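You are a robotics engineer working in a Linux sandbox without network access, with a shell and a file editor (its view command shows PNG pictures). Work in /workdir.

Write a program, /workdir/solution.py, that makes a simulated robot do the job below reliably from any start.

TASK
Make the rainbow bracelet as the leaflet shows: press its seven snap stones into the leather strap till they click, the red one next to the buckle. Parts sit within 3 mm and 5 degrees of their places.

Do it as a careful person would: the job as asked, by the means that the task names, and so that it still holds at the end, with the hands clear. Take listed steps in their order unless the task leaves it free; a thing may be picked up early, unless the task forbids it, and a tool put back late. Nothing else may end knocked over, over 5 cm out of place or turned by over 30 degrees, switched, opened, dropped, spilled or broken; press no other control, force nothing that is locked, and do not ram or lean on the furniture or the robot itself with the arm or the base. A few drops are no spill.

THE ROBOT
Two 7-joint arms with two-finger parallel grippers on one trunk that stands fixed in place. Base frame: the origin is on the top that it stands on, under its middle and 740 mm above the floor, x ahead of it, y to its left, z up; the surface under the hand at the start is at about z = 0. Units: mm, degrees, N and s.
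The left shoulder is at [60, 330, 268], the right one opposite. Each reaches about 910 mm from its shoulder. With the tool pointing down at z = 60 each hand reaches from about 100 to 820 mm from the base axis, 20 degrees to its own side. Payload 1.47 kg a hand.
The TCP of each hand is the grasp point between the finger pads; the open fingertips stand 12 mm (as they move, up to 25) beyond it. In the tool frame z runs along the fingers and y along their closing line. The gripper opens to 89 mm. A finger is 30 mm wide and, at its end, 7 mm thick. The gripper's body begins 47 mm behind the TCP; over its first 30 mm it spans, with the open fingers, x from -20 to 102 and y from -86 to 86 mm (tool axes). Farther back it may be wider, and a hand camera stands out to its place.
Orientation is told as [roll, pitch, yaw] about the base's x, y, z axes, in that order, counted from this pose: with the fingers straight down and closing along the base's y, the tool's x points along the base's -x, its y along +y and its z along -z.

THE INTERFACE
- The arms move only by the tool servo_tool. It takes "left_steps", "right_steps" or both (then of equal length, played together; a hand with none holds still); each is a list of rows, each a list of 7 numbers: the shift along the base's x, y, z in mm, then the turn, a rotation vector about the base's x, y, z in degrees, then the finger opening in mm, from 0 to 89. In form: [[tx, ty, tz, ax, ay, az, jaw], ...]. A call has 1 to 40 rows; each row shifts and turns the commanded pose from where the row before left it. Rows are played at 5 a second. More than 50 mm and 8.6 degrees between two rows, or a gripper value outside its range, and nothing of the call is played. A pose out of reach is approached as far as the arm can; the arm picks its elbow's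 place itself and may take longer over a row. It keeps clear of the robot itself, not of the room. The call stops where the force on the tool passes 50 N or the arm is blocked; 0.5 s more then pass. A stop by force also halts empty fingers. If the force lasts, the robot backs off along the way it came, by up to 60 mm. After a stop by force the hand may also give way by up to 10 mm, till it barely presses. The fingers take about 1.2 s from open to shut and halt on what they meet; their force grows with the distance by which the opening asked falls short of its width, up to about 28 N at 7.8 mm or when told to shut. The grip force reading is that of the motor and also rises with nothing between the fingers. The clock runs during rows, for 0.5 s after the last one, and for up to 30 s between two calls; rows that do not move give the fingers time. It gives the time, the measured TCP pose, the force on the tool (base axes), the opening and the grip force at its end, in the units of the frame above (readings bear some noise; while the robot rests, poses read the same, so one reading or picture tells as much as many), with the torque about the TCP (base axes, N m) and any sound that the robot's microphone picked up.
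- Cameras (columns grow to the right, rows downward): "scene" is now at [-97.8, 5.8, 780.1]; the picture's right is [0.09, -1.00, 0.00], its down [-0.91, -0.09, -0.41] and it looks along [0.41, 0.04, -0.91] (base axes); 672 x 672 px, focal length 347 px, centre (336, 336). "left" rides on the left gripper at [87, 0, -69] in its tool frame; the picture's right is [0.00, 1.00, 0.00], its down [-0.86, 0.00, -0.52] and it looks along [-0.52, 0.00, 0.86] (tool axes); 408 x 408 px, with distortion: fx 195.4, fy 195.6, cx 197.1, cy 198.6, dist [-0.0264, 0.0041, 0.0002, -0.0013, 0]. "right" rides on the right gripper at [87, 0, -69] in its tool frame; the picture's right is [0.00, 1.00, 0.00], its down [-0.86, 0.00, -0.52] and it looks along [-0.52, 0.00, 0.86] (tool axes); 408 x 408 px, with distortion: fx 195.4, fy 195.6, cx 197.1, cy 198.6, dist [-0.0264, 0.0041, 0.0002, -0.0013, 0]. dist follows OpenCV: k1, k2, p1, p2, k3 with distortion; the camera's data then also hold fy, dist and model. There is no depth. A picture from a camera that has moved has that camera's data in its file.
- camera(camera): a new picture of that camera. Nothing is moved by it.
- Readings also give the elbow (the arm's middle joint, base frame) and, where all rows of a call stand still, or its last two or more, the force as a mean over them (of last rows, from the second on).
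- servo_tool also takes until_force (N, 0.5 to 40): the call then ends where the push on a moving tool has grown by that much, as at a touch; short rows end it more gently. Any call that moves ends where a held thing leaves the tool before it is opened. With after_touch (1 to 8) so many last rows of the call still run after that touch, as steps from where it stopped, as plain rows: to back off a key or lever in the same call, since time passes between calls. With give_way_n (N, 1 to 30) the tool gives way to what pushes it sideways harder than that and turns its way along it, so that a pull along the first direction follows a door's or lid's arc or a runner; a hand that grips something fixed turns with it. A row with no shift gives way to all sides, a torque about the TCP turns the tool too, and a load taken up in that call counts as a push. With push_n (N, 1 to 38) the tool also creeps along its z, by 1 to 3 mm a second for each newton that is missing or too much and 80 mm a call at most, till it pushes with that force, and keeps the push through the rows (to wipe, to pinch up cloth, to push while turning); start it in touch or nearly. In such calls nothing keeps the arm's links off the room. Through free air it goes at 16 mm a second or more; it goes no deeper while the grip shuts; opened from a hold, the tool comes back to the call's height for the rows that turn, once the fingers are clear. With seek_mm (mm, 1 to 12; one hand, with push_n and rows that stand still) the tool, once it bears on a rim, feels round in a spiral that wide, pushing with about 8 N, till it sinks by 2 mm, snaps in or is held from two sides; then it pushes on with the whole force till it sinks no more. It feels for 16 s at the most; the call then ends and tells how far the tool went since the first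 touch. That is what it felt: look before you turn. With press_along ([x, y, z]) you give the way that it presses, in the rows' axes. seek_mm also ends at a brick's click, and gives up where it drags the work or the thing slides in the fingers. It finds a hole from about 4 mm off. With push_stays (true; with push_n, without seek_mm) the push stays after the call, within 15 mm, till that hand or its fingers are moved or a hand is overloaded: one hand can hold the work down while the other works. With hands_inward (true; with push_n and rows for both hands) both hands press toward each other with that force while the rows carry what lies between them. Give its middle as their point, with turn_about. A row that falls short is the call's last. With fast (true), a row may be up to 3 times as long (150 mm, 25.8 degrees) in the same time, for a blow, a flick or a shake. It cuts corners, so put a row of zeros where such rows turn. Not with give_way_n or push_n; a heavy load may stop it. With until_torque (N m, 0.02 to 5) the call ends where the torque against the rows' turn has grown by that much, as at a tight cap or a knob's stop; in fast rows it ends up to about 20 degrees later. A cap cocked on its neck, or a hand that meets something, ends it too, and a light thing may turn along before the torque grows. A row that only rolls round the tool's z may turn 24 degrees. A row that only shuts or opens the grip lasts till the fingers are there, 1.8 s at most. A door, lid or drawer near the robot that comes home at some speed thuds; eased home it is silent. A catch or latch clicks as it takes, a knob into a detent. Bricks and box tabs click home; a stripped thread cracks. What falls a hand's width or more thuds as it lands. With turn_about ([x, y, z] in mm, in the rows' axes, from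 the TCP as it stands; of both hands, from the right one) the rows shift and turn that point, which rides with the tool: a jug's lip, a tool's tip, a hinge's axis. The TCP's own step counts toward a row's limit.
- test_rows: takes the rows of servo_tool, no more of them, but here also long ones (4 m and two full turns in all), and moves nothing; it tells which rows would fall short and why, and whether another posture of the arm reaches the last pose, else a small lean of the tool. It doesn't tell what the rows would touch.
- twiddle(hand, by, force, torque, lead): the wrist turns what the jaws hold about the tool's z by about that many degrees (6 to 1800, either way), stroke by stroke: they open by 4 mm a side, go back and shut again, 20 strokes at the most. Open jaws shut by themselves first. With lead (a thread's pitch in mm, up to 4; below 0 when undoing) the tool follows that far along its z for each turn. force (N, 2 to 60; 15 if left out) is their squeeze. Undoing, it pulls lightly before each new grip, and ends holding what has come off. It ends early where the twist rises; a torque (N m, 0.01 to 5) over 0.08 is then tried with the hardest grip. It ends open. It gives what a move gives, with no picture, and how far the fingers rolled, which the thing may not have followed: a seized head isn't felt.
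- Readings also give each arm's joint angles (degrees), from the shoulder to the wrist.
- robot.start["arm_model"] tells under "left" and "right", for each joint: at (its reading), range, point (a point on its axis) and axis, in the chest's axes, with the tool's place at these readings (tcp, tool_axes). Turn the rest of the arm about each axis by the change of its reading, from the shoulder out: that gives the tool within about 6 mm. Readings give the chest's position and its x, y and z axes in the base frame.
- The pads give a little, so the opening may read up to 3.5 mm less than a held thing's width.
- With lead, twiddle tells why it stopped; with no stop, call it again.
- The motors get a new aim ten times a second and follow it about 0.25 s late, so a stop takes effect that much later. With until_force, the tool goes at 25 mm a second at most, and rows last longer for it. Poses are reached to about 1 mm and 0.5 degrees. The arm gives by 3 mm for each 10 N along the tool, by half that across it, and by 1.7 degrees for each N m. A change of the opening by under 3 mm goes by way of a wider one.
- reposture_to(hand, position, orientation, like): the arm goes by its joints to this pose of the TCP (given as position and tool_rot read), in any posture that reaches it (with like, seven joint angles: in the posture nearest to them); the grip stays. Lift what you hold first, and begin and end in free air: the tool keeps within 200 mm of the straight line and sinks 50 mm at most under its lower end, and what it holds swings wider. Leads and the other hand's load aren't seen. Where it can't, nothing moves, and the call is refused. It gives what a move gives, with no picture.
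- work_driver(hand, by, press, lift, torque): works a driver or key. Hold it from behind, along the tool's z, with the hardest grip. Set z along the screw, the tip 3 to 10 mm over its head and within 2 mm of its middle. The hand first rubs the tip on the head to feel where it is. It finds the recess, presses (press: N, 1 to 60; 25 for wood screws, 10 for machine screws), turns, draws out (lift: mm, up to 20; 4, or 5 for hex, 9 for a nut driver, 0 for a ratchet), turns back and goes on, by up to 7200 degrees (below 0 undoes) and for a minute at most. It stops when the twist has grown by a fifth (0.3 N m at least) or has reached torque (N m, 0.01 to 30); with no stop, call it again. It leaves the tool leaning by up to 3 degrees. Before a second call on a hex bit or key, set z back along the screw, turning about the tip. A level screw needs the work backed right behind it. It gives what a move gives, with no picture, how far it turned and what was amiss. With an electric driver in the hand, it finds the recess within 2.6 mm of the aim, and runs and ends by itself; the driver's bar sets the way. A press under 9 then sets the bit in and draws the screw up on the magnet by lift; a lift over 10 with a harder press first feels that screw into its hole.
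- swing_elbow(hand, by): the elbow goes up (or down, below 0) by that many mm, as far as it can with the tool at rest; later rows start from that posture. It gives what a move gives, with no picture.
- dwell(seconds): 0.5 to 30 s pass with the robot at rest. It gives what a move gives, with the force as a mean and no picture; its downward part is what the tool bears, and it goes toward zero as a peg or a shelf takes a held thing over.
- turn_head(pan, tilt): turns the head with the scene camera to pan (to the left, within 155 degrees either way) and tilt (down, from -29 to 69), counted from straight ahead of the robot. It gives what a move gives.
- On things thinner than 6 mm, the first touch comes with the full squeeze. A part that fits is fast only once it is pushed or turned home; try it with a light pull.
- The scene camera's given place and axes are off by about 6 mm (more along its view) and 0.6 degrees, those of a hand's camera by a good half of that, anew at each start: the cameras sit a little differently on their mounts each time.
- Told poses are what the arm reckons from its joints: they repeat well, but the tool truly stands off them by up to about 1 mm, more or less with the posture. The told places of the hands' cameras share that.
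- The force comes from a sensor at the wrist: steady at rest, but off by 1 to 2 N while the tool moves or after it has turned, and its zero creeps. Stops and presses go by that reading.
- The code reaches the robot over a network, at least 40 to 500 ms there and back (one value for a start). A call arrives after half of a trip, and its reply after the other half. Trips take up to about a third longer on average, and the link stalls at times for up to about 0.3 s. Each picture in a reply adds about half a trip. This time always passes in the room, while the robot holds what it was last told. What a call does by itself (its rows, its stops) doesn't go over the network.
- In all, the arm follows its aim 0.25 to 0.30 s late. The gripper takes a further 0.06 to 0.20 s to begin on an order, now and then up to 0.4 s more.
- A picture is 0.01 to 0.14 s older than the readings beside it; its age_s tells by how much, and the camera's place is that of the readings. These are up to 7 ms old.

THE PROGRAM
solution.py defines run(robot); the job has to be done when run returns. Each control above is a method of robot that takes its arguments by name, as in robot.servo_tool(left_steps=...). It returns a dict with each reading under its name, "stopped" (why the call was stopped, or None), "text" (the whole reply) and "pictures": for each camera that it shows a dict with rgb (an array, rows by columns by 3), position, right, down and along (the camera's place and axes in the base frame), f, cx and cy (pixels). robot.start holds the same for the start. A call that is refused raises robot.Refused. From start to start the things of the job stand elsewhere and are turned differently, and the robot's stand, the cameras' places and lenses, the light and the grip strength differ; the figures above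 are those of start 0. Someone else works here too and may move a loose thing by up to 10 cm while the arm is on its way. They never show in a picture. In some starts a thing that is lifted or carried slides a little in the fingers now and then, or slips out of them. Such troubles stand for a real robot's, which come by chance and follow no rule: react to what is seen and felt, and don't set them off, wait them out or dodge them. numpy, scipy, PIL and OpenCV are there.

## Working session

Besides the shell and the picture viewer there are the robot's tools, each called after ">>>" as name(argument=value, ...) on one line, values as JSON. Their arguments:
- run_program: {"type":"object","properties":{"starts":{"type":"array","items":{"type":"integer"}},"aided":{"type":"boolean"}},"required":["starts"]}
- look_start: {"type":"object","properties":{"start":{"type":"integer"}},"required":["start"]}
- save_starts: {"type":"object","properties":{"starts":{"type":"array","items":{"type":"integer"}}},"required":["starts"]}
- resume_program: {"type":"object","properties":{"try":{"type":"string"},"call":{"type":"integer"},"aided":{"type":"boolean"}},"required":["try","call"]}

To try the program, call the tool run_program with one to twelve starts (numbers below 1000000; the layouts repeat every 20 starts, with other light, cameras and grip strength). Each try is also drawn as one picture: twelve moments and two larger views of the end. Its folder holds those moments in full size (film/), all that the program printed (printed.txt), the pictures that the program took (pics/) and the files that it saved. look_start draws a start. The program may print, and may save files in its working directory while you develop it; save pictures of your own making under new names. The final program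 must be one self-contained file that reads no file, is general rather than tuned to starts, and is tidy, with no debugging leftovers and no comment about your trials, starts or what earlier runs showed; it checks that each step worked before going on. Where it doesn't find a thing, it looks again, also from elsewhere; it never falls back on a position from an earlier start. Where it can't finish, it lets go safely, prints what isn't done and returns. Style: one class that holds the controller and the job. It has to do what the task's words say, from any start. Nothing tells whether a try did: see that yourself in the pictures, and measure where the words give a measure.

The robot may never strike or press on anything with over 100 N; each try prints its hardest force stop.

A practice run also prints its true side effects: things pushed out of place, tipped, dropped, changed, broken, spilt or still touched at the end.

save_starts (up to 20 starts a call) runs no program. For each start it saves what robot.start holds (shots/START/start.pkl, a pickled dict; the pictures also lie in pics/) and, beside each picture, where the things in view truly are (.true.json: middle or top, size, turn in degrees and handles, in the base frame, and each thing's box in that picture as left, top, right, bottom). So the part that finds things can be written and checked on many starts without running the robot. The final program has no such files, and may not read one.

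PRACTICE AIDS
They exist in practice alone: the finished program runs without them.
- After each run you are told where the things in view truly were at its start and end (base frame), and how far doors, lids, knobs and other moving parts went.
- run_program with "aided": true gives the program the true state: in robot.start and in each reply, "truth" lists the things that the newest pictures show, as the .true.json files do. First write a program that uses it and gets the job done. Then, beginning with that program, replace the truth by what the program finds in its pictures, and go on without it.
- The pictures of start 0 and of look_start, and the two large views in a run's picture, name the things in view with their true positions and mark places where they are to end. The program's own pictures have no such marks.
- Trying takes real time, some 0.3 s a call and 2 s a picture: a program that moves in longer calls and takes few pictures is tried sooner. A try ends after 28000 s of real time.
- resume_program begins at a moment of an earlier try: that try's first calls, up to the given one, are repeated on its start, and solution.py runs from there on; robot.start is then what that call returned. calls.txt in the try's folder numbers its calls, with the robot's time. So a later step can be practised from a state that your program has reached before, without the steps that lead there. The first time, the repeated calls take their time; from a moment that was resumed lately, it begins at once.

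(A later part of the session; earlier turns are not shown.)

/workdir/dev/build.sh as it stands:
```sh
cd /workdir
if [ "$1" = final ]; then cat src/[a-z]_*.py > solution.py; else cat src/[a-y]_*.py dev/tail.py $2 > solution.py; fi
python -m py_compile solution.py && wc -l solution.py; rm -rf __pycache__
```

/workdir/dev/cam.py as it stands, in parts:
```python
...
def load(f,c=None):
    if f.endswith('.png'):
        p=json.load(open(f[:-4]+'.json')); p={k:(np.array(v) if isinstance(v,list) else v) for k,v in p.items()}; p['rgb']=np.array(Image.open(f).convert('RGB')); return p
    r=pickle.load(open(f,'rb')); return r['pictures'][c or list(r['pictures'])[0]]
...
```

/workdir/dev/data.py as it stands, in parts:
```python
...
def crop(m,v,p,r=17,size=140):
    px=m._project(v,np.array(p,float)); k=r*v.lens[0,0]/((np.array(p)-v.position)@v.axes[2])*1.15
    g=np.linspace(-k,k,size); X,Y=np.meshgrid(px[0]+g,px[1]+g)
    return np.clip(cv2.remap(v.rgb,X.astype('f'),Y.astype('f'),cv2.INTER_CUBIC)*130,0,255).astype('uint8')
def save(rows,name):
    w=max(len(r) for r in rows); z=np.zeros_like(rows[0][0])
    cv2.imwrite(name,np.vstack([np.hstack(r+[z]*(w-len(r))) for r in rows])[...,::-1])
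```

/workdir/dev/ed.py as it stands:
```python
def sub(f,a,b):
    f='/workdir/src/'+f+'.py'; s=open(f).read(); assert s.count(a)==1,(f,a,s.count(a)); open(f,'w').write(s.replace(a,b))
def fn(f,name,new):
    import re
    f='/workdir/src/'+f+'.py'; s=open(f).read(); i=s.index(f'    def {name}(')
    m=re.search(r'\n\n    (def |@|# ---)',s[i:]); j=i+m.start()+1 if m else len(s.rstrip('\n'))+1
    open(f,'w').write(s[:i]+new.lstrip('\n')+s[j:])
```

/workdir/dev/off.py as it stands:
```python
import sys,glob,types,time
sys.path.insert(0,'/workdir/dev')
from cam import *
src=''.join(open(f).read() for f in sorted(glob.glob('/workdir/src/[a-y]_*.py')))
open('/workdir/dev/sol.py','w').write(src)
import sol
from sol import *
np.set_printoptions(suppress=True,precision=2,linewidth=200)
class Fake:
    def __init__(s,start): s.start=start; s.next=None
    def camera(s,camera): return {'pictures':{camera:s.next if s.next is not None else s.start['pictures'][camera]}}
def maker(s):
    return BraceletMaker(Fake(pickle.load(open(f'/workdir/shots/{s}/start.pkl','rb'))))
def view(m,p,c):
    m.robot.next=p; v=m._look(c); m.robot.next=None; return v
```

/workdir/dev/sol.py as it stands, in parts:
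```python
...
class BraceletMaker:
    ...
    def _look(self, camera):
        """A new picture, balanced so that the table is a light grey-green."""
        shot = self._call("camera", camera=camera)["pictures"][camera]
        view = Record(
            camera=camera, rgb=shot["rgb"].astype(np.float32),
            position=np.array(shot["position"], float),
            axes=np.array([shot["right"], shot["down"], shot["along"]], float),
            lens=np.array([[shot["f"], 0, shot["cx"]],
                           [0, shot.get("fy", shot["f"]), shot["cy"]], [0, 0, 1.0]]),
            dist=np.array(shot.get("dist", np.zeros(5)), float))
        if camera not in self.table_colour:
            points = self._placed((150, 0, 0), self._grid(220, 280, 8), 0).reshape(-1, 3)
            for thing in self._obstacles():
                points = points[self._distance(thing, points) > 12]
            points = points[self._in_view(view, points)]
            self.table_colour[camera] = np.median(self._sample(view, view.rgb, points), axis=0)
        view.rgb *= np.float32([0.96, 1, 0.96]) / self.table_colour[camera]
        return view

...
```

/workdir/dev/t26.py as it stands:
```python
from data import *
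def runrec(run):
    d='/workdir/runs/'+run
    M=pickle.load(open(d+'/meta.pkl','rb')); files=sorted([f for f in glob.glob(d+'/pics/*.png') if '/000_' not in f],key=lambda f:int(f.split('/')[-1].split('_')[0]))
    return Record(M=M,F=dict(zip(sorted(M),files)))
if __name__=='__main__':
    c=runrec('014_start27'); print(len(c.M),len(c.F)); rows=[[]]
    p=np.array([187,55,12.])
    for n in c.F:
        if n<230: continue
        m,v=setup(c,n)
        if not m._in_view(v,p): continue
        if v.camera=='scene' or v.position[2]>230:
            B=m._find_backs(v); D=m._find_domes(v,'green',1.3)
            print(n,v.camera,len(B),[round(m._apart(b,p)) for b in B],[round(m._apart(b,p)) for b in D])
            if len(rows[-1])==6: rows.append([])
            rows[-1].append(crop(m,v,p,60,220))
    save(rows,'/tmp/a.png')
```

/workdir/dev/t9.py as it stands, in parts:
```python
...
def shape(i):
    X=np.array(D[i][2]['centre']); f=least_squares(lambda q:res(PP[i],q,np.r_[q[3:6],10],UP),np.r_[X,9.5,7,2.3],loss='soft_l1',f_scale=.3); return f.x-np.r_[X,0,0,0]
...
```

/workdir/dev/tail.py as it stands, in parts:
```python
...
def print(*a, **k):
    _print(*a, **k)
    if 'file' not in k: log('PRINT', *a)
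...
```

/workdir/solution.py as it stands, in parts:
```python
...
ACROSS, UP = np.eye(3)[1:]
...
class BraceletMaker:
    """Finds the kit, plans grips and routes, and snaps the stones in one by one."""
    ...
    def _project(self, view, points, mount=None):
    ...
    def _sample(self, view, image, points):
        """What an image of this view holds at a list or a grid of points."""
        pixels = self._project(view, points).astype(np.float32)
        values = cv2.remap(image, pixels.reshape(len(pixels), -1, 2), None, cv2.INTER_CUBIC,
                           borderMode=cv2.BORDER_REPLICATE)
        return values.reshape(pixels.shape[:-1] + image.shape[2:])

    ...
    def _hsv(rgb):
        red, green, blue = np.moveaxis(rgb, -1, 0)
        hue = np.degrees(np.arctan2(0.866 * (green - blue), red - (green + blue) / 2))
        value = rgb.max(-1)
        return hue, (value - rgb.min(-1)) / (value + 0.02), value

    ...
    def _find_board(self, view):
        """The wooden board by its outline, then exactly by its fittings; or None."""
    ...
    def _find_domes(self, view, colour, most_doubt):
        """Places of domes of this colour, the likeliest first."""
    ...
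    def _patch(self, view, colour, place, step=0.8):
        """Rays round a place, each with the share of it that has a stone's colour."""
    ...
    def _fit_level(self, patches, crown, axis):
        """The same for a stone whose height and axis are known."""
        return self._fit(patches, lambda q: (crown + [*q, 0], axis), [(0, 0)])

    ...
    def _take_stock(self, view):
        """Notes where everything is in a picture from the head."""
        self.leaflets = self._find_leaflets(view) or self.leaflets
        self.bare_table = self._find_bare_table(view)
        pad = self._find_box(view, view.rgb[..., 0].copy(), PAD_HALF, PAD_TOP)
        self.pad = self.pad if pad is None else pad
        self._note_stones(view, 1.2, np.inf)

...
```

>>> run_program(starts=[225,283,248,211,226,234,278,260,259,292,273,224])

```text
start 225: the program ran to its end; ended at 343 s after 260 calls; force stops 0; side effects: none; picture: runs/035_start225/film.png
truly, at the start (base frame, mm): red snap stone middle [345.0, -60.0, 12.0], turned -90.0 degrees; orange snap stone middle [434.0, 37.0, 8.0], turned -87.0 degrees; yellow snap stone middle [345.0, 40.0, 12.0], turned -90.0 degrees; green snap stone middle [378.0, 220.0, 8.0], turned 89.0 degrees; teal snap stone middle [425.0, -133.0, 8.0], turned -5.0 degrees; blue snap stone middle [337.0, 202.0, 8.0], turned 158.0 degrees; purple snap stone middle [279.0, -40.0, 8.0], turned -51.0 degrees; letter l punch middle [393.0, -368.0, 16.0], turned 90.0 degrees; letter k punch middle [337.0, -368.0, 16.0], turned -90.0 degrees; leaflet middle [571.0, 17.0, 133.0], turned -89.0 degrees; star punch middle [393.0, -419.0, 16.0], turned -96.0 degrees; pink snap stone middle [345.0, 90.0, 12.0], turned -90.0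 degrees; white snap stone middle [395.0, 90.0, 12.0], turned -90.0 degrees; black snap stone middle [395.0, -10.0, 12.0], turned -90.0 degrees; letter v punch middle [337.0, -419.0, 16.0], turned 90.0 degrees; snap display pad middle [370.0, 40.0, 4.0], turned -90.0 degrees
truly, at the end (base frame, mm): red snap stone middle [225.0, 115.0, 26.0], turned -90.0 degrees; orange snap stone middle [225.0, 90.0, 26.0], turned -178.0 degrees; yellow snap stone middle [225.0, 65.0, 26.0], turned -98.0 degrees; green snap stone middle [225.0, 40.0, 26.0], turned -8.0 degrees; teal snap stone middle [225.0, 15.0, 26.0], turned -5.0 degrees; blue snap stone middle [225.0, -10.0, 26.0], turned 158.0 degrees; purple snap stone middle [225.0, -35.0, 26.0], turned -141.0 degrees; letter v punch middle [337.0, -419.0, 16.0], turned 90.0 degrees; letter k punch middle [337.0, -368.0, 16.0], turned -90.0 degrees; heart punch middle [337.0, -470.0, 16.0], turned -86.0 degrees; star punch middle [393.0, -419.0, 16.0], turned -96.0 degrees; letter l punch middle [393.0, -368.0, 16.0], turned 90.0 degrees; letter t punch middle [393.0, -470.0, 16.0], turned 0.0 degrees; letter u punch middle [337.0, -521.0, 16.0], turned 0.0 degrees; type tray middle [365.0, -470.0, 6.0], turned -90.0 degrees; letter y punch middle [393.0, -521.0, 16.0], turned 93.0 degrees
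All seven stones are snapped in.

start 283: the program ran to its end; ended at 341 s after 326 calls; force stops 0; side effects: none; picture: runs/035_start283/film.png
truly, at the start (base frame, mm): red snap stone middle [195.0, -60.0, 12.0], turned -90.0 degrees; orange snap stone middle [293.0, -20.0, 8.0], turned 157.0 degrees; yellow snap stone middle [132.0, 99.0, 8.0], turned -141.0 degrees; green snap stone middle [264.0, 226.0, 8.0], turned 8.0 degrees; teal snap stone middle [245.0, -60.0, 12.0], turned -90.0 degrees; blue snap stone middle [126.0, 151.0, 8.0], turned -39.0 degrees; purple snap stone middle [140.0, -82.0, 8.0], turned 11.0 degrees; leaflet middle [421.0, 21.0, 133.0], turned -90.0 degrees; white snap stone middle [245.0, 90.0, 12.0], turned -90.0 degrees; pink snap stone middle [195.0, 90.0, 12.0], turned -90.0 degrees; black snap stone middle [245.0, -10.0, 12.0], turned -90.0 degrees; snap display pad middle [220.0, 40.0, 4.0], turned -90.0 degrees; letter l punch middle [243.0, -368.0, 16.0], turned 90.0 degrees; letter k punch middle [187.0, -368.0, 16.0], turned -90.0 degrees; star punch middle [243.0, -419.0, 16.0], turned -96.0 degrees
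truly, at the end (base frame, mm): red snap stone middle [75.0, 115.0, 26.0], turned -92.0 degrees; orange snap stone middle [75.0, 90.0, 26.0], turned 75.0 degrees; yellow snap stone middle [75.0, 65.0, 26.0], turned -52.0 degrees; green snap stone middle [75.0, 40.0, 26.0], turned 38.0 degrees; teal snap stone middle [75.0, 15.0, 26.0], turned -74.0 degrees; blue snap stone middle [75.0, -10.0, 26.0], turned -99.0 degrees; purple snap stone middle [75.0, -35.0, 26.0], turned 101.0 degrees; leaflet middle [419.0, -560.0, 133.0], turned -90.0 degrees; star punch middle [243.0, -419.0, 16.0], turned -96.0 degrees; letter l punch middle [243.0, -368.0, 16.0], turned 90.0 degrees; letter t punch middle [243.0, -470.0, 16.0], turned 0.0 degrees; letter v punch middle [187.0, -419.0, 16.0], turned 90.0 degrees; letter k punch middle [187.0, -368.0, 16.0], turned -90.0 degrees; heart punch middle [187.0, -470.0, 16.0], turned -86.0 degrees; letter y punch middle [243.0, -521.0, 16.0], turned 93.0 degrees; type tray middle [215.0, -470.0, 6.0], turned -90.0 degrees
Moving the yellow stone: the fingers didn't close on its rim
All seven stones are snapped in.

start 248: the program ran to its end; ended at 326 s after 253 calls; force stops 0; side effects: none; picture: runs/035_start248/film.png
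truly, at the start (base frame, mm): red snap stone middle [241.0, -138.0, 8.0], turned -81.0 degrees; orange snap stone middle [434.0, 49.0, 8.0], turned -169.0 degrees; yellow snap stone middle [290.0, 81.0, 8.0], turned -98.0 degrees; green snap stone middle [366.0, 259.0, 8.0], turned 109.0 degrees; teal snap stone middle [301.0, -190.0, 8.0], turned -72.0 degrees; blue snap stone middle [301.0, 219.0, 8.0], turned 86.0 degrees; purple snap stone middle [275.0, -33.0, 8.0], turned 22.0 degrees; white snap stone middle [395.0, 90.0, 12.0], turned -90.0 degrees; leaflet middle [571.0, -36.0, 133.0], turned -88.0 degrees; pink snap stone middle [345.0, 90.0, 12.0], turned -90.0 degrees; snap display pad middle [370.0, 40.0, 4.0], turned -90.0 degrees; black snap stone middle [395.0, -10.0, 12.0], turned -90.0 degrees; letter k punch middle [337.0, -368.0, 16.0], turned -90.0 degrees; letter l punch middle [393.0, -368.0, 16.0], turned 90.0 degrees; letter v punch middle [337.0, -419.0, 16.0], turned 90.0 degrees; star punch middle [393.0, -419.0, 16.0], turned -96.0 degrees
truly, at the end (base frame, mm): red snap stone middle [225.0, 115.0, 26.0], turned -81.0 degrees; orange snap stone middle [225.0, 90.0, 26.0], turned 101.0 degrees; yellow snap stone middle [225.0, 65.0, 26.0], turned -9.0 degrees; green snap stone middle [225.0, 40.0, 26.0], turned 102.0 degrees; teal snap stone middle [225.0, 15.0, 26.0], turned -12.0 degrees; blue snap stone middle [225.0, -10.0, 26.0], turned 63.0 degrees; purple snap stone middle [225.0, -35.0, 26.0], turned -68.0 degrees; letter v punch middle [337.0, -419.0, 16.0], turned 90.0 degrees; letter k punch middle [337.0, -368.0, 16.0], turned -90.0 degrees; heart punch middle [337.0, -470.0, 16.0], turned -86.0 degrees; star punch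 middle [393.0, -419.0, 16.0], turned -96.0 degrees; letter l punch middle [393.0, -368.0, 16.0], turned 90.0 degrees; letter t punch middle [393.0, -470.0, 16.0], turned 0.0 degrees; letter u punch middle [337.0, -521.0, 16.0], turned 0.0 degrees; type tray middle [365.0, -470.0, 6.0], turned -90.0 degrees; letter y punch middle [393.0, -521.0, 16.0], turned 93.0 degrees
All seven stones are snapped in.

start 211: the program ran to its end; ended at 417 s after 259 calls; force stops 0; side effects: none; picture: runs/035_start211/film.png
truly, at the start (base frame, mm): red snap stone middle [195.0, -148.0, 8.0], turned 78.0 degrees; orange snap stone middle [295.0, -60.0, 12.0], turned -90.0 degrees; yellow snap stone middle [245.0, -60.0, 12.0], turned -90.0 degrees; green snap stone middle [347.0, 109.0, 8.0], turned 154.0 degrees; teal snap stone middle [314.0, -242.0, 8.0], turned -58.0 degrees; blue snap stone middle [198.0, -47.0, 8.0], turned -82.0 degrees; purple snap stone middle [198.0, -3.0, 8.0], turned -31.0 degrees; leaflet middle [456.0, -180.0, 133.0], turned -92.0 degrees; leaflet middle [469.0, -660.0, 133.0], turned -90.0 degrees; white snap stone middle [295.0, -10.0, 12.0], turned -90.0 degrees; letter l punch middle [293.0, -468.0, 16.0], turned 90.0 degrees; star punch middle [293.0, -519.0, 16.0], turned -96.0 degrees; black snap stone middle [295.0, -110.0, 12.0], turned -90.0 degrees; snap display pad middle [270.0, -60.0, 4.0], turned -90.0 degrees; letter t punch middle [293.0, -570.0, 16.0], turned 0.0 degrees; pink snap stone middle [245.0, -10.0, 12.0], turned -90.0 degrees
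truly, at the end (base frame, mm): red snap stone middle [125.0, 15.0, 26.0], turned 78.0 degrees; orange snap stone middle [125.0, -10.0, 26.0], turned -82.0 degrees; yellow snap stone middle [125.0, -35.0, 26.0], turned -76.0 degrees; green snap stone middle [125.0, -60.0, 26.0], turned -4.0 degrees; teal snap stone middle [125.0, -85.0, 26.0], turned -56.0 degrees; blue snap stone middle [125.0, -110.0, 26.0], turned 9.0 degrees; purple snap stone middle [125.0, -135.0, 26.0], turned 58.0 degrees; letter l punch middle [293.0, -468.0, 16.0], turned 90.0 degrees; letter k punch middle [237.0, -468.0, 16.0], turned -90.0 degrees; star punch middle [293.0, -519.0, 16.0], turned -96.0 degrees; letter v punch middle [237.0, -519.0, 16.0], turned 90.0 degrees; letter t punch middle [293.0, -570.0, 16.0], turned 0.0 degrees; leaflet middle [456.0, -180.0, 133.0], turned -92.0 degrees; heart punch middle [237.0, -570.0, 16.0], turned -86.0 degrees; type tray middle [265.0, -570.0, 6.0], turned -90.0 degrees; letter y punch middle [293.0, -621.0, 16.0], turned 93.0 degrees
All seven stones are snapped in.

start 226: the program ran to its end; ended at 304 s after 248 calls; force stops 0; side effects: none; picture: runs/035_start226/film.png
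truly, at the start (base frame, mm): red snap stone middle [249.0, -96.0, 8.0], turned -97.0 degrees; orange snap stone middle [393.0, 70.0, 8.0], turned -93.0 degrees; yellow snap stone middle [295.0, 40.0, 12.0], turned -90.0 degrees; green snap stone middle [319.0, 291.0, 8.0], turned 139.0 degrees; teal snap stone middle [297.0, -114.0, 8.0], turned -140.0 degrees; blue snap stone middle [291.0, 208.0, 8.0], turned 51.0 degrees; purple snap stone middle [295.0, -10.0, 12.0], turned -90.0 degrees; leaflet middle [519.0, 40.0, 133.0], turned -90.0 degrees; white snap stone middle [345.0, 90.0, 12.0], turned -90.0 degrees; pink snap stone middle [295.0, 90.0, 12.0], turned -90.0 degrees; letter l punch middle [343.0, -368.0, 16.0], turned 90.0 degrees; black snap stone middle [345.0, -10.0, 12.0], turned -90.0 degrees; snap display pad middle [320.0, 40.0, 4.0], turned -90.0 degrees; letter k punch middle [287.0, -368.0, 16.0], turned -90.0 degrees; star punch middle [343.0, -419.0, 16.0], turned -96.0 degrees; letter v punch middle [287.0, -419.0, 16.0], turned 90.0 degrees
truly, at the end (base frame, mm): red snap stone middle [175.0, 115.0, 26.0], turned -100.0 degrees; orange snap stone middle [175.0, 90.0, 26.0], turned -176.0 degrees; yellow snap stone middle [175.0, 65.0, 26.0], turned -91.0 degrees; green snap stone middle [175.0, 40.0, 26.0], turned 123.0 degrees; teal snap stone middle [175.0, 15.0, 26.0], turned -140.0 degrees; blue snap stone middle [175.0, -10.0, 26.0], turned 43.0 degrees; purple snap stone middle [175.0, -35.0, 26.0], turned -23.0 degrees; letter v punch middle [287.0, -419.0, 16.0], turned 90.0 degrees; letter k punch middle [287.0, -368.0, 16.0], turned -90.0 degrees; star punch middle [343.0, -419.0, 16.0], turned -96.0 degrees; letter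 l punch middle [343.0, -368.0, 16.0], turned 90.0 degrees; heart punch middle [287.0, -470.0, 16.0], turned -86.0 degrees; letter t punch middle [343.0, -470.0, 16.0], turned 0.0 degrees; type tray middle [315.0, -470.0, 6.0], turned -90.0 degrees; letter u punch middle [287.0, -521.0, 16.0], turned 0.0 degrees; letter y punch middle [343.0, -521.0, 16.0], turned 93.0 degrees
All seven stones are snapped in.

start 234: the program ran to its end; ended at 285 s after 243 calls; force stops 0; side effects: none; picture: runs/035_start234/film.png
truly, at the start (base frame, mm): red snap stone middle [221.0, -94.0, 8.0], turned 62.0 degrees; orange snap stone middle [406.0, 99.0, 12.0], turned -87.0 degrees; yellow snap stone middle [292.0, 97.0, 8.0], turned -116.0 degrees; green snap stone middle [417.0, 287.0, 8.0], turned 152.0 degrees; teal snap stone middle [317.0, -194.0, 8.0], turned -7.0 degrees; blue snap stone middle [350.0, 196.0, 12.0], turned -87.0 degrees; purple snap stone middle [290.0, 12.0, 8.0], turned -31.0 degrees; letter l punch middle [393.0, -318.0, 16.0], turned 90.0 degrees; leaflet middle [569.0, 90.0, 133.0], turned -90.0 degrees; letter k punch middle [337.0, -318.0, 16.0], turned -90.0 degrees; pink snap stone middle [353.0, 146.0, 12.0], turned -87.0 degrees; white snap stone middle [403.0, 149.0, 12.0], turned -87.0 degrees; black snap stone middle [409.0, 49.0, 12.0], turned -87.0 degrees; star punch middle [393.0, -369.0, 16.0], turned -96.0 degrees; snap display pad middle [381.0, 98.0, 4.0], turned -87.0 degrees; letter v punch middle [337.0, -369.0, 16.0], turned 90.0 degrees
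truly, at the end (base frame, mm): red snap stone middle [225.0, 165.0, 26.0], turned 61.0 degrees; orange snap stone middle [225.0, 140.0, 26.0], turned -85.0 degrees; yellow snap stone middle [225.0, 115.0, 26.0], turned 153.0 degrees; green snap stone middle [225.0, 90.0, 26.0], turned 151.0 degrees; teal snap stone middle [225.0, 65.0, 26.0], turned 56.0 degrees; blue snap stone middle [225.0, 40.0, 26.0], turned -75.0 degrees; purple snap stone middle [225.0, 15.0, 26.0], turned -123.0 degrees; heart punch middle [337.0, -420.0, 16.0], turned -86.0 degrees; letter v punch middle [337.0, -369.0, 16.0], turned 90.0 degrees; letter u punch middle [337.0, -471.0, 16.0], turned 0.0 degrees; letter k punch middle [337.0, -318.0, 16.0], turned -90.0 degrees; letter t punch middle [393.0, -420.0, 16.0], turned 0.0 degrees; star punch middle [393.0, -369.0, 16.0], turned -96.0 degrees; type tray middle [365.0, -420.0, 6.0], turned -90.0 degrees; letter y punch middle [393.0, -471.0, 16.0], turned 93.0 degrees; letter l punch middle [393.0, -318.0, 16.0], turned 90.0 degrees
All seven stones are snapped in.

start 278: the program ran to its end; ended at 445 s after 375 calls; force stops 0; side effects: none; picture: runs/035_start278/film.png
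truly, at the start (base frame, mm): red snap stone middle [226.0, -74.0, 8.0], turned 59.0 degrees; orange snap stone middle [376.0, 49.0, 9.0], turned 12.0 degrees; yellow snap stone middle [241.0, 71.0, 8.0], turned 27.0 degrees; green snap stone middle [340.0, 222.0, 8.0], turned -92.0 degrees; teal snap stone middle [358.0, -145.0, 8.0], turned 34.0 degrees; blue snap stone middle [226.0, 188.0, 8.0], turned -27.0 degrees; purple snap stone middle [295.0, -10.0, 12.0], turned -90.0 degrees; leaflet middle [521.0, 76.0, 133.0], turned -88.0 degrees; white snap stone middle [345.0, 90.0, 12.0], turned -90.0 degrees; black snap stone middle [345.0, -10.0, 12.0], turned -90.0 degrees; pink snap stone middle [295.0, 90.0, 12.0], turned -90.0 degrees; snap display pad middle [320.0, 40.0, 4.0], turned -90.0 degrees; letter l punch middle [343.0, -368.0, 16.0], turned 90.0 degrees; letter k punch middle [287.0, -368.0, 16.0], turned -90.0 degrees; star punch middle [343.0, -419.0, 16.0], turned -96.0 degrees; letter v punch middle [287.0, -419.0, 16.0], turned 90.0 degrees
truly, at the end (base frame, mm): red snap stone middle [175.0, 115.0, 26.0], turned 59.0 degrees; orange snap stone middle [175.0, 90.0, 26.0], turned -19.0 degrees; yellow snap stone middle [175.0, 65.0, 26.0], turned 5.0 degrees; green snap stone middle [175.0, 40.0, 26.0], turned 41.0 degrees; teal snap stone middle [175.0, 15.0, 26.0], turned 49.0 degrees; blue snap stone middle [175.0, -10.0, 26.0], turned -125.0 degrees; purple snap stone middle [175.0, -35.0, 26.0], turned -168.0 degrees; letter v punch middle [287.0, -419.0, 16.0], turned 90.0 degrees; letter k punch middle [287.0, -368.0, 16.0], turned -90.0 degrees; star punch middle [343.0, -419.0, 16.0], turned -96.0 degrees; letter l punch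 middle [343.0, -368.0, 16.0], turned 90.0 degrees; heart punch middle [287.0, -470.0, 16.0], turned -86.0 degrees; letter t punch middle [343.0, -470.0, 16.0], turned 0.0 degrees; type tray middle [315.0, -470.0, 6.0], turned -90.0 degrees; letter u punch middle [287.0, -521.0, 16.0], turned 0.0 degrees; letter y punch middle [343.0, -521.0, 16.0], turned 93.0 degrees
Moving the yellow stone: it is no longer under the hand
Moving the yellow stone: it is no longer under the hand
Moving the green stone: the fingers didn't close on its rim
All seven stones are snapped in.

start 260: the program ran to its end; ended at 295 s after 247 calls; force stops 0; side effects: none; picture: runs/035_start260/film.png
truly, at the start (base frame, mm): red snap stone middle [291.0, -59.0, 8.0], turned -24.0 degrees; orange snap stone middle [391.0, 86.0, 8.0], turned 98.0 degrees; yellow snap stone middle [243.0, 92.0, 8.0], turned 73.0 degrees; green snap stone middle [259.0, 319.0, 8.0], turned -37.0 degrees; teal snap stone middle [345.0, -10.0, 12.0], turned -90.0 degrees; blue snap stone middle [323.0, 226.0, 9.0], turned 145.0 degrees; purple snap stone middle [226.0, 38.0, 8.0], turned 127.0 degrees; leaflet middle [519.0, 90.0, 133.0], turned -90.0 degrees; white snap stone middle [345.0, 140.0, 12.0], turned -90.0 degrees; letter l punch middle [343.0, -318.0, 16.0], turned 90.0 degrees; pink snap stone middle [295.0, 140.0, 12.0], turned -90.0 degrees; black snap stone middle [345.0, 40.0, 12.0], turned -90.0 degrees; letter k punch middle [287.0, -318.0, 16.0], turned -90.0 degrees; star punch middle [343.0, -369.0, 16.0], turned -96.0 degrees; snap display pad middle [320.0, 90.0, 4.0], turned -90.0 degrees; letter v punch middle [287.0, -369.0, 16.0], turned 90.0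 degrees
truly, at the end (base frame, mm): red snap stone middle [175.0, 165.0, 26.0], turned -32.0 degrees; orange snap stone middle [175.0, 140.0, 26.0], turned -170.0 degrees; yellow snap stone middle [175.0, 115.0, 26.0], turned 74.0 degrees; green snap stone middle [175.0, 90.0, 26.0], turned -75.0 degrees; teal snap stone middle [175.0, 65.0, 26.0], turned -98.0 degrees; blue snap stone middle [175.0, 40.0, 26.0], turned 139.0 degrees; purple snap stone middle [175.0, 15.0, 26.0], turned 37.0 degrees; heart punch middle [287.0, -420.0, 16.0], turned -86.0 degrees; letter v punch middle [287.0, -369.0, 16.0], turned 90.0 degrees; letter t punch middle [343.0, -420.0, 16.0], turned 0.0 degrees; star punch middle [343.0, -369.0, 16.0], turned -96.0 degrees; letter u punch middle [287.0, -471.0, 16.0], turned 0.0 degrees; letter k punch middle [287.0, -318.0, 16.0], turned -90.0 degrees; letter y punch middle [343.0, -471.0, 16.0], turned 93.0 degrees; type tray middle [315.0, -420.0, 6.0], turned -90.0 degrees; letter l punch middle [343.0, -318.0, 16.0], turned 90.0 degrees
All seven stones are snapped in.

start 259: the program ran to its end; ended at 304 s after 249 calls; force stops 0; side effects: none; picture: runs/035_start259/film.png
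truly, at the start (base frame, mm): red snap stone middle [299.0, 23.0, 8.0], turned -125.0 degrees; orange snap stone middle [446.0, 152.0, 8.0], turned 119.0 degrees; yellow snap stone middle [345.0, 140.0, 12.0], turned -90.0 degrees; green snap stone middle [303.0, 387.0, 8.0], turned 7.0 degrees; teal snap stone middle [447.0, 74.0, 8.0], turned 4.0 degrees; blue snap stone middle [236.0, 375.0, 8.0], turned -170.0 degrees; purple snap stone middle [314.0, 100.0, 9.0], turned 54.0 degrees; white snap stone middle [395.0, 190.0, 12.0], turned -90.0 degrees; pink snap stone middle [345.0, 190.0, 12.0], turned -90.0 degrees; black snap stone middle [395.0, 90.0, 12.0], turned -90.0 degrees; leaflet middle [569.0, 140.0, 133.0], turned -90.0 degrees; snap display pad middle [370.0, 140.0, 4.0], turned -90.0 degrees; letter l punch middle [393.0, -268.0, 16.0], turned 90.0 degrees; letter k punch middle [337.0, -268.0, 16.0], turned -90.0 degrees; star punch middle [393.0, -319.0, 16.0], turned -96.0 degrees; letter v punch middle [337.0, -319.0, 16.0], turned 90.0 degrees
truly, at the end (base frame, mm): red snap stone middle [225.0, 215.0, 26.0], turned -124.0 degrees; orange snap stone middle [225.0, 190.0, 26.0], turned -166.0 degrees; yellow snap stone middle [225.0, 165.0, 26.0], turned -75.0 degrees; green snap stone middle [225.0, 140.0, 26.0], turned -34.0 degrees; teal snap stone middle [225.0, 115.0, 26.0], turned 87.0 degrees; blue snap stone middle [225.0, 90.0, 26.0], turned 107.0 degrees; purple snap stone middle [225.0, 65.0, 26.0], turned -73.0 degrees; letter u punch middle [337.0, -421.0, 16.0], turned 0.0 degrees; heart punch middle [337.0, -370.0, 16.0], turned -86.0 degrees; letter v punch middle [337.0, -319.0, 16.0], turned 90.0 degrees; letter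 y punch middle [393.0, -421.0, 16.0], turned 93.0 degrees; letter t punch middle [393.0, -370.0, 16.0], turned 0.0 degrees; type tray middle [365.0, -370.0, 6.0], turned -90.0 degrees; type holder middle [220.0, -460.0, 16.0], turned -90.0 degrees; star punch middle [393.0, -319.0, 16.0], turned -96.0 degrees; letter k punch middle [337.0, -268.0, 16.0], turned -90.0 degrees
All seven stones are snapped in.

start 292: the program ran to its end; ended at 342 s after 240 calls; force stops 0; side effects: none; picture: runs/035_start292/film.png
truly, at the start (base frame, mm): red snap stone middle [139.0, -203.0, 8.0], turned -33.0 degrees; orange snap stone middle [333.0, -14.0, 8.0], turned 19.0 degrees; yellow snap stone middle [172.0, -28.0, 8.0], turned -13.0 degrees; green snap stone middle [280.0, 76.0, 12.0], turned -81.0 degrees; teal snap stone middle [317.0, -225.0, 8.0], turned -63.0 degrees; blue snap stone middle [173.0, 64.0, 8.0], turned 81.0 degrees; purple snap stone middle [253.0, -79.0, 12.0], turned -81.0 degrees; leaflet middle [464.0, -29.0, 133.0], turned -89.0 degrees; black snap stone middle [303.0, -72.0, 12.0], turned -81.0 degrees; white snap stone middle [288.0, 27.0, 12.0], turned -81.0 degrees; snap display pad middle [271.0, -26.0, 4.0], turned -81.0 degrees; leaflet middle [469.0, -610.0, 133.0], turned -90.0 degrees; pink snap stone middle [238.0, 20.0, 12.0], turned -81.0 degrees; letter t punch middle [293.0, -520.0, 16.0], turned 0.0 degrees; star punch middle [293.0, -469.0, 16.0], turned -96.0 degrees; letter y punch middle [293.0, -571.0, 16.0], turned 93.0 degrees
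truly, at the end (base frame, mm): red snap stone middle [125.0, 65.0, 26.0], turned -11.0 degrees; orange snap stone middle [125.0, 40.0, 26.0], turned -78.0 degrees; yellow snap stone middle [125.0, 15.0, 26.0], turned -103.0 degrees; green snap stone middle [125.0, -10.0, 26.0], turned -74.0 degrees; teal snap stone middle [125.0, -35.0, 26.0], turned -63.0 degrees; blue snap stone middle [125.0, -60.0, 26.0], turned 28.0 degrees; purple snap stone middle [125.0, -85.0, 26.0], turned -7.0 degrees; letter l punch middle [293.0, -418.0, 16.0], turned 90.0 degrees; letter k punch middle [237.0, -418.0, 16.0], turned -90.0 degrees; star punch middle [293.0, -469.0, 16.0], turned -96.0 degrees; letter v punch middle [237.0, -469.0, 16.0], turned 90.0 degrees; letter t punch middle [293.0, -520.0, 16.0], turned 0.0 degrees; heart punch middle [237.0, -520.0, 16.0], turned -86.0 degrees; type tray middle [265.0, -520.0, 6.0], turned -90.0 degrees; letter y punch middle [293.0, -571.0, 16.0], turned 93.0 degrees; leaflet middle [469.0, -610.0, 133.0], turned -90.0 degrees
All seven stones are snapped in.

start 273: the program ran to its end; ended at 407 s after 399 calls; force stops 0; side effects: none; picture: runs/035_start273/film.png
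truly, at the start (base frame, mm): red snap stone middle [201.0, -62.0, 8.0], turned -78.0 degrees; orange snap stone middle [342.0, 76.0, 8.0], turned 158.0 degrees; yellow snap stone middle [171.0, 117.0, 8.0], turned -146.0 degrees; green snap stone middle [181.0, 351.0, 8.0], turned 132.0 degrees; teal snap stone middle [257.0, -78.0, 8.0], turned -95.0 degrees; blue snap stone middle [172.0, 204.0, 8.0], turned -160.0 degrees; purple snap stone middle [199.0, 46.0, 8.0], turned -173.0 degrees; leaflet middle [469.0, 90.0, 133.0], turned -90.0 degrees; black snap stone middle [295.0, 40.0, 12.0], turned -90.0 degrees; white snap stone middle [295.0, 140.0, 12.0], turned -90.0 degrees; letter l punch middle [293.0, -318.0, 16.0], turned 90.0 degrees; pink snap stone middle [245.0, 140.0, 12.0], turned -90.0 degrees; snap display pad middle [270.0, 90.0, 4.0], turned -90.0 degrees; letter k punch middle [237.0, -318.0, 16.0], turned -90.0 degrees; star punch middle [293.0, -369.0, 16.0], turned -96.0 degrees; letter v punch middle [237.0, -369.0, 16.0], turned 90.0 degrees
truly, at the end (base frame, mm): red snap stone middle [125.0, 165.0, 26.0], turned -56.0 degrees; orange snap stone middle [125.0, 140.0, 26.0], turned -120.0 degrees; yellow snap stone middle [125.0, 115.0, 26.0], turned 124.0 degrees; green snap stone middle [125.0, 90.0, 26.0], turned -168.0 degrees; teal snap stone middle [125.0, 65.0, 26.0], turned -87.0 degrees; blue snap stone middle [125.0, 40.0, 26.0], turned 80.0 degrees; purple snap stone middle [125.0, 15.0, 26.0], turned 97.0 degrees; leaflet middle [469.0, -510.0, 133.0], turned -90.0 degrees; letter t punch middle [293.0, -420.0, 16.0], turned 0.0 degrees; star punch middle [293.0, -369.0, 16.0], turned -96.0 degrees; heart punch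 middle [237.0, -420.0, 16.0], turned -86.0 degrees; letter v punch middle [237.0, -369.0, 16.0], turned 90.0 degrees; letter y punch middle [293.0, -471.0, 16.0], turned 93.0 degrees; letter l punch middle [293.0, -318.0, 16.0], turned 90.0 degrees; letter u punch middle [237.0, -471.0, 16.0], turned 0.0 degrees; type tray middle [265.0, -420.0, 6.0], turned -90.0 degrees
All seven stones are snapped in.

start 224: the program ran to its end; ended at 339 s after 291 calls; force stops 0; side effects: none; picture: runs/035_start224/film.png
truly, at the start (base frame, mm): red snap stone middle [293.0, -78.0, 8.0], turned -3.0 degrees; orange snap stone middle [444.0, 65.0, 8.0], turned 9.0 degrees; yellow snap stone middle [345.0, 90.0, 12.0], turned -90.0 degrees; green snap stone middle [424.0, 248.0, 8.0], turned -88.0 degrees; teal snap stone middle [395.0, -10.0, 12.0], turned -90.0 degrees; blue snap stone middle [324.0, 289.0, 8.0], turned -111.0 degrees; purple snap stone middle [291.0, 39.0, 8.0], turned -144.0 degrees; leaflet middle [569.0, 90.0, 133.0], turned -90.0 degrees; white snap stone middle [395.0, 140.0, 12.0], turned -90.0 degrees; pink snap stone middle [345.0, 140.0, 12.0], turned -90.0 degrees; black snap stone middle [395.0, 40.0, 12.0], turned -90.0 degrees; snap display pad middle [370.0, 90.0, 4.0], turned -90.0 degrees; letter l punch middle [393.0, -318.0, 16.0], turned 90.0 degrees; letter k punch middle [337.0, -318.0, 16.0], turned -90.0 degrees; star punch middle [393.0, -369.0, 16.0], turned -96.0 degrees; letter v punch middle [337.0, -369.0, 16.0], turned 90.0 degrees
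truly, at the end (base frame, mm): red snap stone middle [225.0, 165.0, 26.0], turned -3.0 degrees; orange snap stone middle [225.0, 140.0, 26.0], turned 10.0 degrees; yellow snap stone middle [225.0, 115.0, 26.0], turned -90.0 degrees; green snap stone middle [225.0, 90.0, 26.0], turned -80.0 degrees; teal snap stone middle [225.0, 65.0, 26.0], turned -98.0 degrees; blue snap stone middle [225.0, 40.0, 26.0], turned -110.0 degrees; purple snap stone middle [225.0, 15.0, 26.0], turned 127.0 degrees; heart punch middle [337.0, -420.0, 16.0], turned -86.0 degrees; letter v punch middle [337.0, -369.0, 16.0], turned 90.0 degrees; letter u punch middle [337.0, -471.0, 16.0], turned 0.0 degrees; letter k punch middle [337.0, -318.0, 16.0], turned -90.0 degrees; letter t punch middle [393.0, -420.0, 16.0], turned 0.0 degrees; star punch middle [393.0, -369.0, 16.0], turned -96.0 degrees; type tray middle [365.0, -420.0, 6.0], turned -90.0 degrees; letter y punch middle [393.0, -471.0, 16.0], turned 93.0 degrees; letter l punch middle [393.0, -318.0, 16.0], turned 90.0 degrees
Moving the orange stone: the fingers didn't close on its rim
All seven stones are snapped in.
```

```bash
cd /workdir && cp solution.py dev/final_035.py && cd dev && cat > t45.py <<'E'
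from data import *
d='/workdir/runs/035_start278'; fs=[f for f in sorted(glob.glob(d+'/pics/*.png')) if '/000_' not in f]
m=BraceletMaker(Fake({})); v=view(m,load(fs[0]),'scene'); m.board=m._find_board(v); m._take_stock(v)
V=[view(m,load(f),f.split('_')[-1][:-4]) for f in fs]; print(m.table_colour)
a=[];b=[];p=np.array([241,71,9.2])
for f,v in list(zip(fs,V))[15:27]:
    if v.camera=='scene': continue
    P=m._find_domes(v,'yellow',1.3); q=P[0]-3*UP if P else p
    pt=m._patch(v,'yellow',q); r=m._fit_level([pt],q,UP) if pt.area>3 else None
    h,s,val=m._hsv(m._sample(v,v.rgb,np.array([q+[0,0,3],[200,60,14]])))
    print(f.split('/')[-1],q,round(pt.area),r and np.array(r.misfits),h,s,val)
    a.append(crop(m,v,q,22,120)); w=Record(**vars(v)); im=np.zeros((408,408,3),'f'); px=np.round(m._project(v,pt.camera+pt.rays*100)).astype(int); im[px[:,1],px[:,0]]=pt.shares[:,None]*1.9; w.rgb=im; b.append(crop(m,w,q,22,120))
save([a,b],'v278.png')
E
OMP_NUM_THREADS=1 python t45.py
```

```text
{'scene': array([124.  , 117.3 , 101.79], dtype=float32), 'left': array([141.25, 139.17, 120.39], dtype=float32), 'right': array([175.35, 155.83, 127.48], dtype=float32)}
118_right.png [241.   71.    9.2] 0 None [66.88 86.73] [0.1  0.05] [1.41 0.71]
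123_right.png [241.   71.    9.2] 0 None [124.94  85.95] [0.04 0.12] [0.57 1.47]
129_right.png [241.   71.    9.2] 0 None [26.83 26.83] [0.31 0.31] [0.49 0.49]
146_right.png [243.8   71.53   9.  ] 297 [1.81] [60.12 27.81] [0.82 0.5 ] [1.39 1.3 ]
150_right.png [239.76  72.03   9.  ] 226 [17.03] [59.59 29.89] [0.75 0.44] [1.4  1.27]
154_right.png [246.52  70.55   9.  ] 273 [2.7] [57.67 29.09] [0.81 0.51] [1.4  0.99]
161_right.png [241.62  68.88   9.  ] 230 [64.9] [65.35 32.73] [0.71 0.44] [1.5  1.39]
166_right.png [243.09  68.93   9.  ] 123 [50.31] [53.24 40.91] [0.82 0.44] [1.38 1.39]
171_right.png [240.42  64.92   9.  ] 272 [2.96] [58.68 27.57] [0.76 0.51] [1.4  1.25]
175_right.png [246.38  70.49   9.  ] 263 [3.53] [62.26 28.71] [0.8 0.5] [1.45 1.04]
182_right.png [241.   71.    9.2] 217 [88.68] [68.27 31.56] [0.81 0.5 ] [1.59 1.4 ]
190_left.png [242.66  68.59   9.  ] 237 [1.33] [56.54 30.35] [0.73 0.48] [1.61 1.46]
```

View /workdir/dev/v278.png

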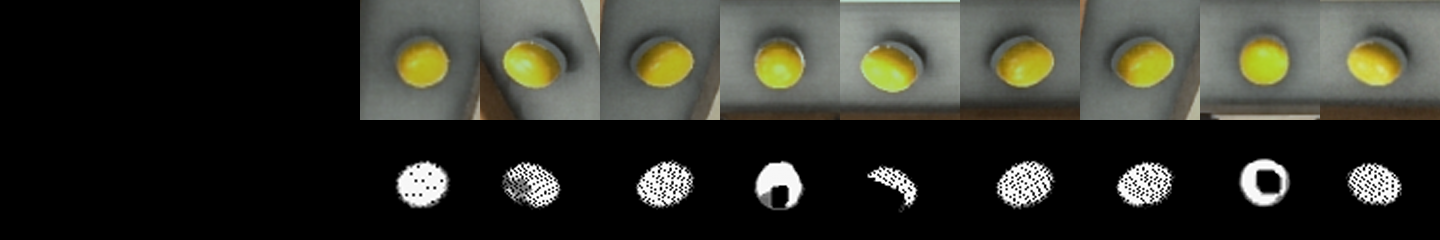

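```bash
cd /workdir/dev && export OMP_NUM_THREADS=1 && (timeout 270 python t30.py '018_*' > before.txt 2>&1; tail -4 before.txt | cut -c1-200) && python - <<'E'
from ed import *
sub('c_cam','''        view.rgb *= np.float32([0.96, 1, 0.96]) / self.table_colour[camera]
''','''        gains = np.float32([0.96, 1, 0.96]) / self.table_colour[camera]
        # With one ceiling for all channels, what is overexposed takes on no false tint.
        view.rgb = np.minimum(view.rgb * gains, 255 * gains.min())
''')
E
python t45.py | tail -9 | cut -c1-70; timeout 270 python t30.py '018_*' > after.txt 2>&1; tail -4 after.txt | cut -c1-200; wc -l before.txt after.txt
```

```text
0 5 99 [ 0.   -0.58 -0.14 -0.    0.  ] [0.   0.65 0.56 0.   0.  ]
5 60 13 [25.23 -0.42  0.03  0.37 -1.11] [2.58 0.56 0.63 0.14 2.18]
60 140 12 [90.   -0.72 -0.08  0.07  1.13] [0.   0.76 0.64 0.05 2.46]
140 181 7 [180.     0.05   0.2   -0.     0.  ] [0.   0.51 0.64 0.   0.  ]
146_right.png [243.8   71.53   9.  ] 297 [1.82] [59.91 27.81] [0.82 0.
150_right.png [238.48  71.56   9.  ] 260 [2.63] [60.02 29.89] [0.6  0.
154_right.png [246.52  70.55   9.  ] 273 [2.7] [57.67 29.09] [0.81 0.5
161_right.png [241.1   69.11   9.  ] 302 [4.74] [59.94 32.73] [0.58 0.
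166_right.png [241.13  71.66   9.  ] 244 [1.43] [60.01 40.91] [0.71 0.
171_right.png [240.44  64.93   9.  ] 273 [2.7] [58.64 27.57] [0.76 0.5
175_right.png [246.38  70.49   9.  ] 265 [2.84] [60.05 28.71] [0.8 0.5
182_right.png [239.96  72.71   9.  ] 311 [2.4] [60.09 31.56] [0.77 0.5
190_left.png [242.66  68.59   9.  ] 237 [1.33] [56.54 30.35] [0.73 0.4
0 5 99 [ 0.   -0.58 -0.14 -0.    0.  ] [0.   0.65 0.56 0.   0.  ]
5 60 13 [25.23 -0.42  0.03  0.37 -1.11] [2.58 0.56 0.63 0.14 2.18]
60 140 12 [90.   -0.72 -0.08  0.07  1.14] [0.   0.76 0.64 0.05 2.47]
140 181 7 [180.     0.05   0.19  -0.     0.  ] [0.   0.52 0.64 0.   0.  ]
   7 before.txt
   7 after.txt
  14 total
```

```bash
cd /workdir/dev && export OMP_NUM_THREADS=1 && mv scenes.pkl scenes_old.pkl && python t42.py | tail -12 && python - <<'E'
import pickle,numpy as np
A,B=(pickle.load(open(f,'rb')) for f in ('scenes_old.pkl','scenes.pkl')); n=0
for f in A:
    if f not in B: continue
    n+=1
    for k in ('board','pad','leaflets'):
        a,b=A[f][k],B[f][k]
        if k=='leaflets': a,b=(sorted(x,key=lambda p:p[1]) for x in (a,b))
        if np.shape(a)!=np.shape(b) or (a is not None and len(a) and abs(np.array(a)-b).max()>2.5): print(f[9:30],k,a,b)
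print(n,'compared')
E
```

```text
78 238
run 9 blue miss [187 374]
run 29 blue miss [187 374]
run 69 blue miss [187 374]
run 10989 blue miss [187 374]
run 33 green miss [181 351]
run 73 green miss [181 351]
run 273 green miss [181 351]
Counter({(False, 'ok'): 1113, (True, 'ok'): 539, (True, 'miss'): 7, (False, 'miss'): 6})
226 compared
```

```bash
cd /workdir && bash dev/build.sh final && diff dev/final_027.py solution.py; awk 'length>100' solution.py | wc -l; cp solution.py dev/final_036.py
```

```text
1219 solution.py
51c51
< AHEAD, ACROSS, UP = np.eye(3)
---
> ACROSS, UP = np.eye(3)[1:]
168c168,170
<         view.rgb *= np.float32([0.96, 1, 0.96]) / self.table_colour[camera]
---
>         gains = np.float32([0.96, 1, 0.96]) / self.table_colour[camera]
>         # With one ceiling for all channels, what is overexposed takes on no false tint.
>         view.rgb = np.minimum(view.rgb * gains, 255 * gains.min())
368,370c370,374
<         mask = ((abs(off_hue) < 1) & (saturation > own_saturation - 0.22)
<                 & (value > own_value * (0.55 if view.camera == "scene" else 0.3)))
<         spots = list(self._find_spots(view, mask))
---
>         # From the head a stone is only a few pixels wide, and blur makes it paler.
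>         dimmest, fadings = (0.55, (0.22, 0.34)) if view.camera == "scene" else (0.3, (0.22,))
>         mask = (abs(off_hue) < 1) & (value > own_value * dimmest)
>         spots = [spot for fading in fadings
>                  for spot in self._find_spots(view, mask & (saturation > own_saturation - fading))]
395,396c399,404
<         return [spot.mean(0) for spot in spots if len(spot) > 110
<                 and all(self._apart(spot.mean(0), place) > 15 for place in self.loose.values())]
---
>         return self._not_rainbow([spot.mean(0) for spot in spots if len(spot) > 110])
> 
>     def _not_rainbow(self, places):
>         """Those of these places at which none of the rainbow's stones is known to lie."""
>         return [place for place in places
>                 if all(self._apart(place, other) > 15 for other in self.loose.values())]
874c882
<             yield from self._find_domes(view, colour, 1.3)[:2]
---
>             yield from self._find_domes(view, colour, 1.3)[:3]
888a897
>                     self.spares = self._not_rainbow(self.spares)
0
```

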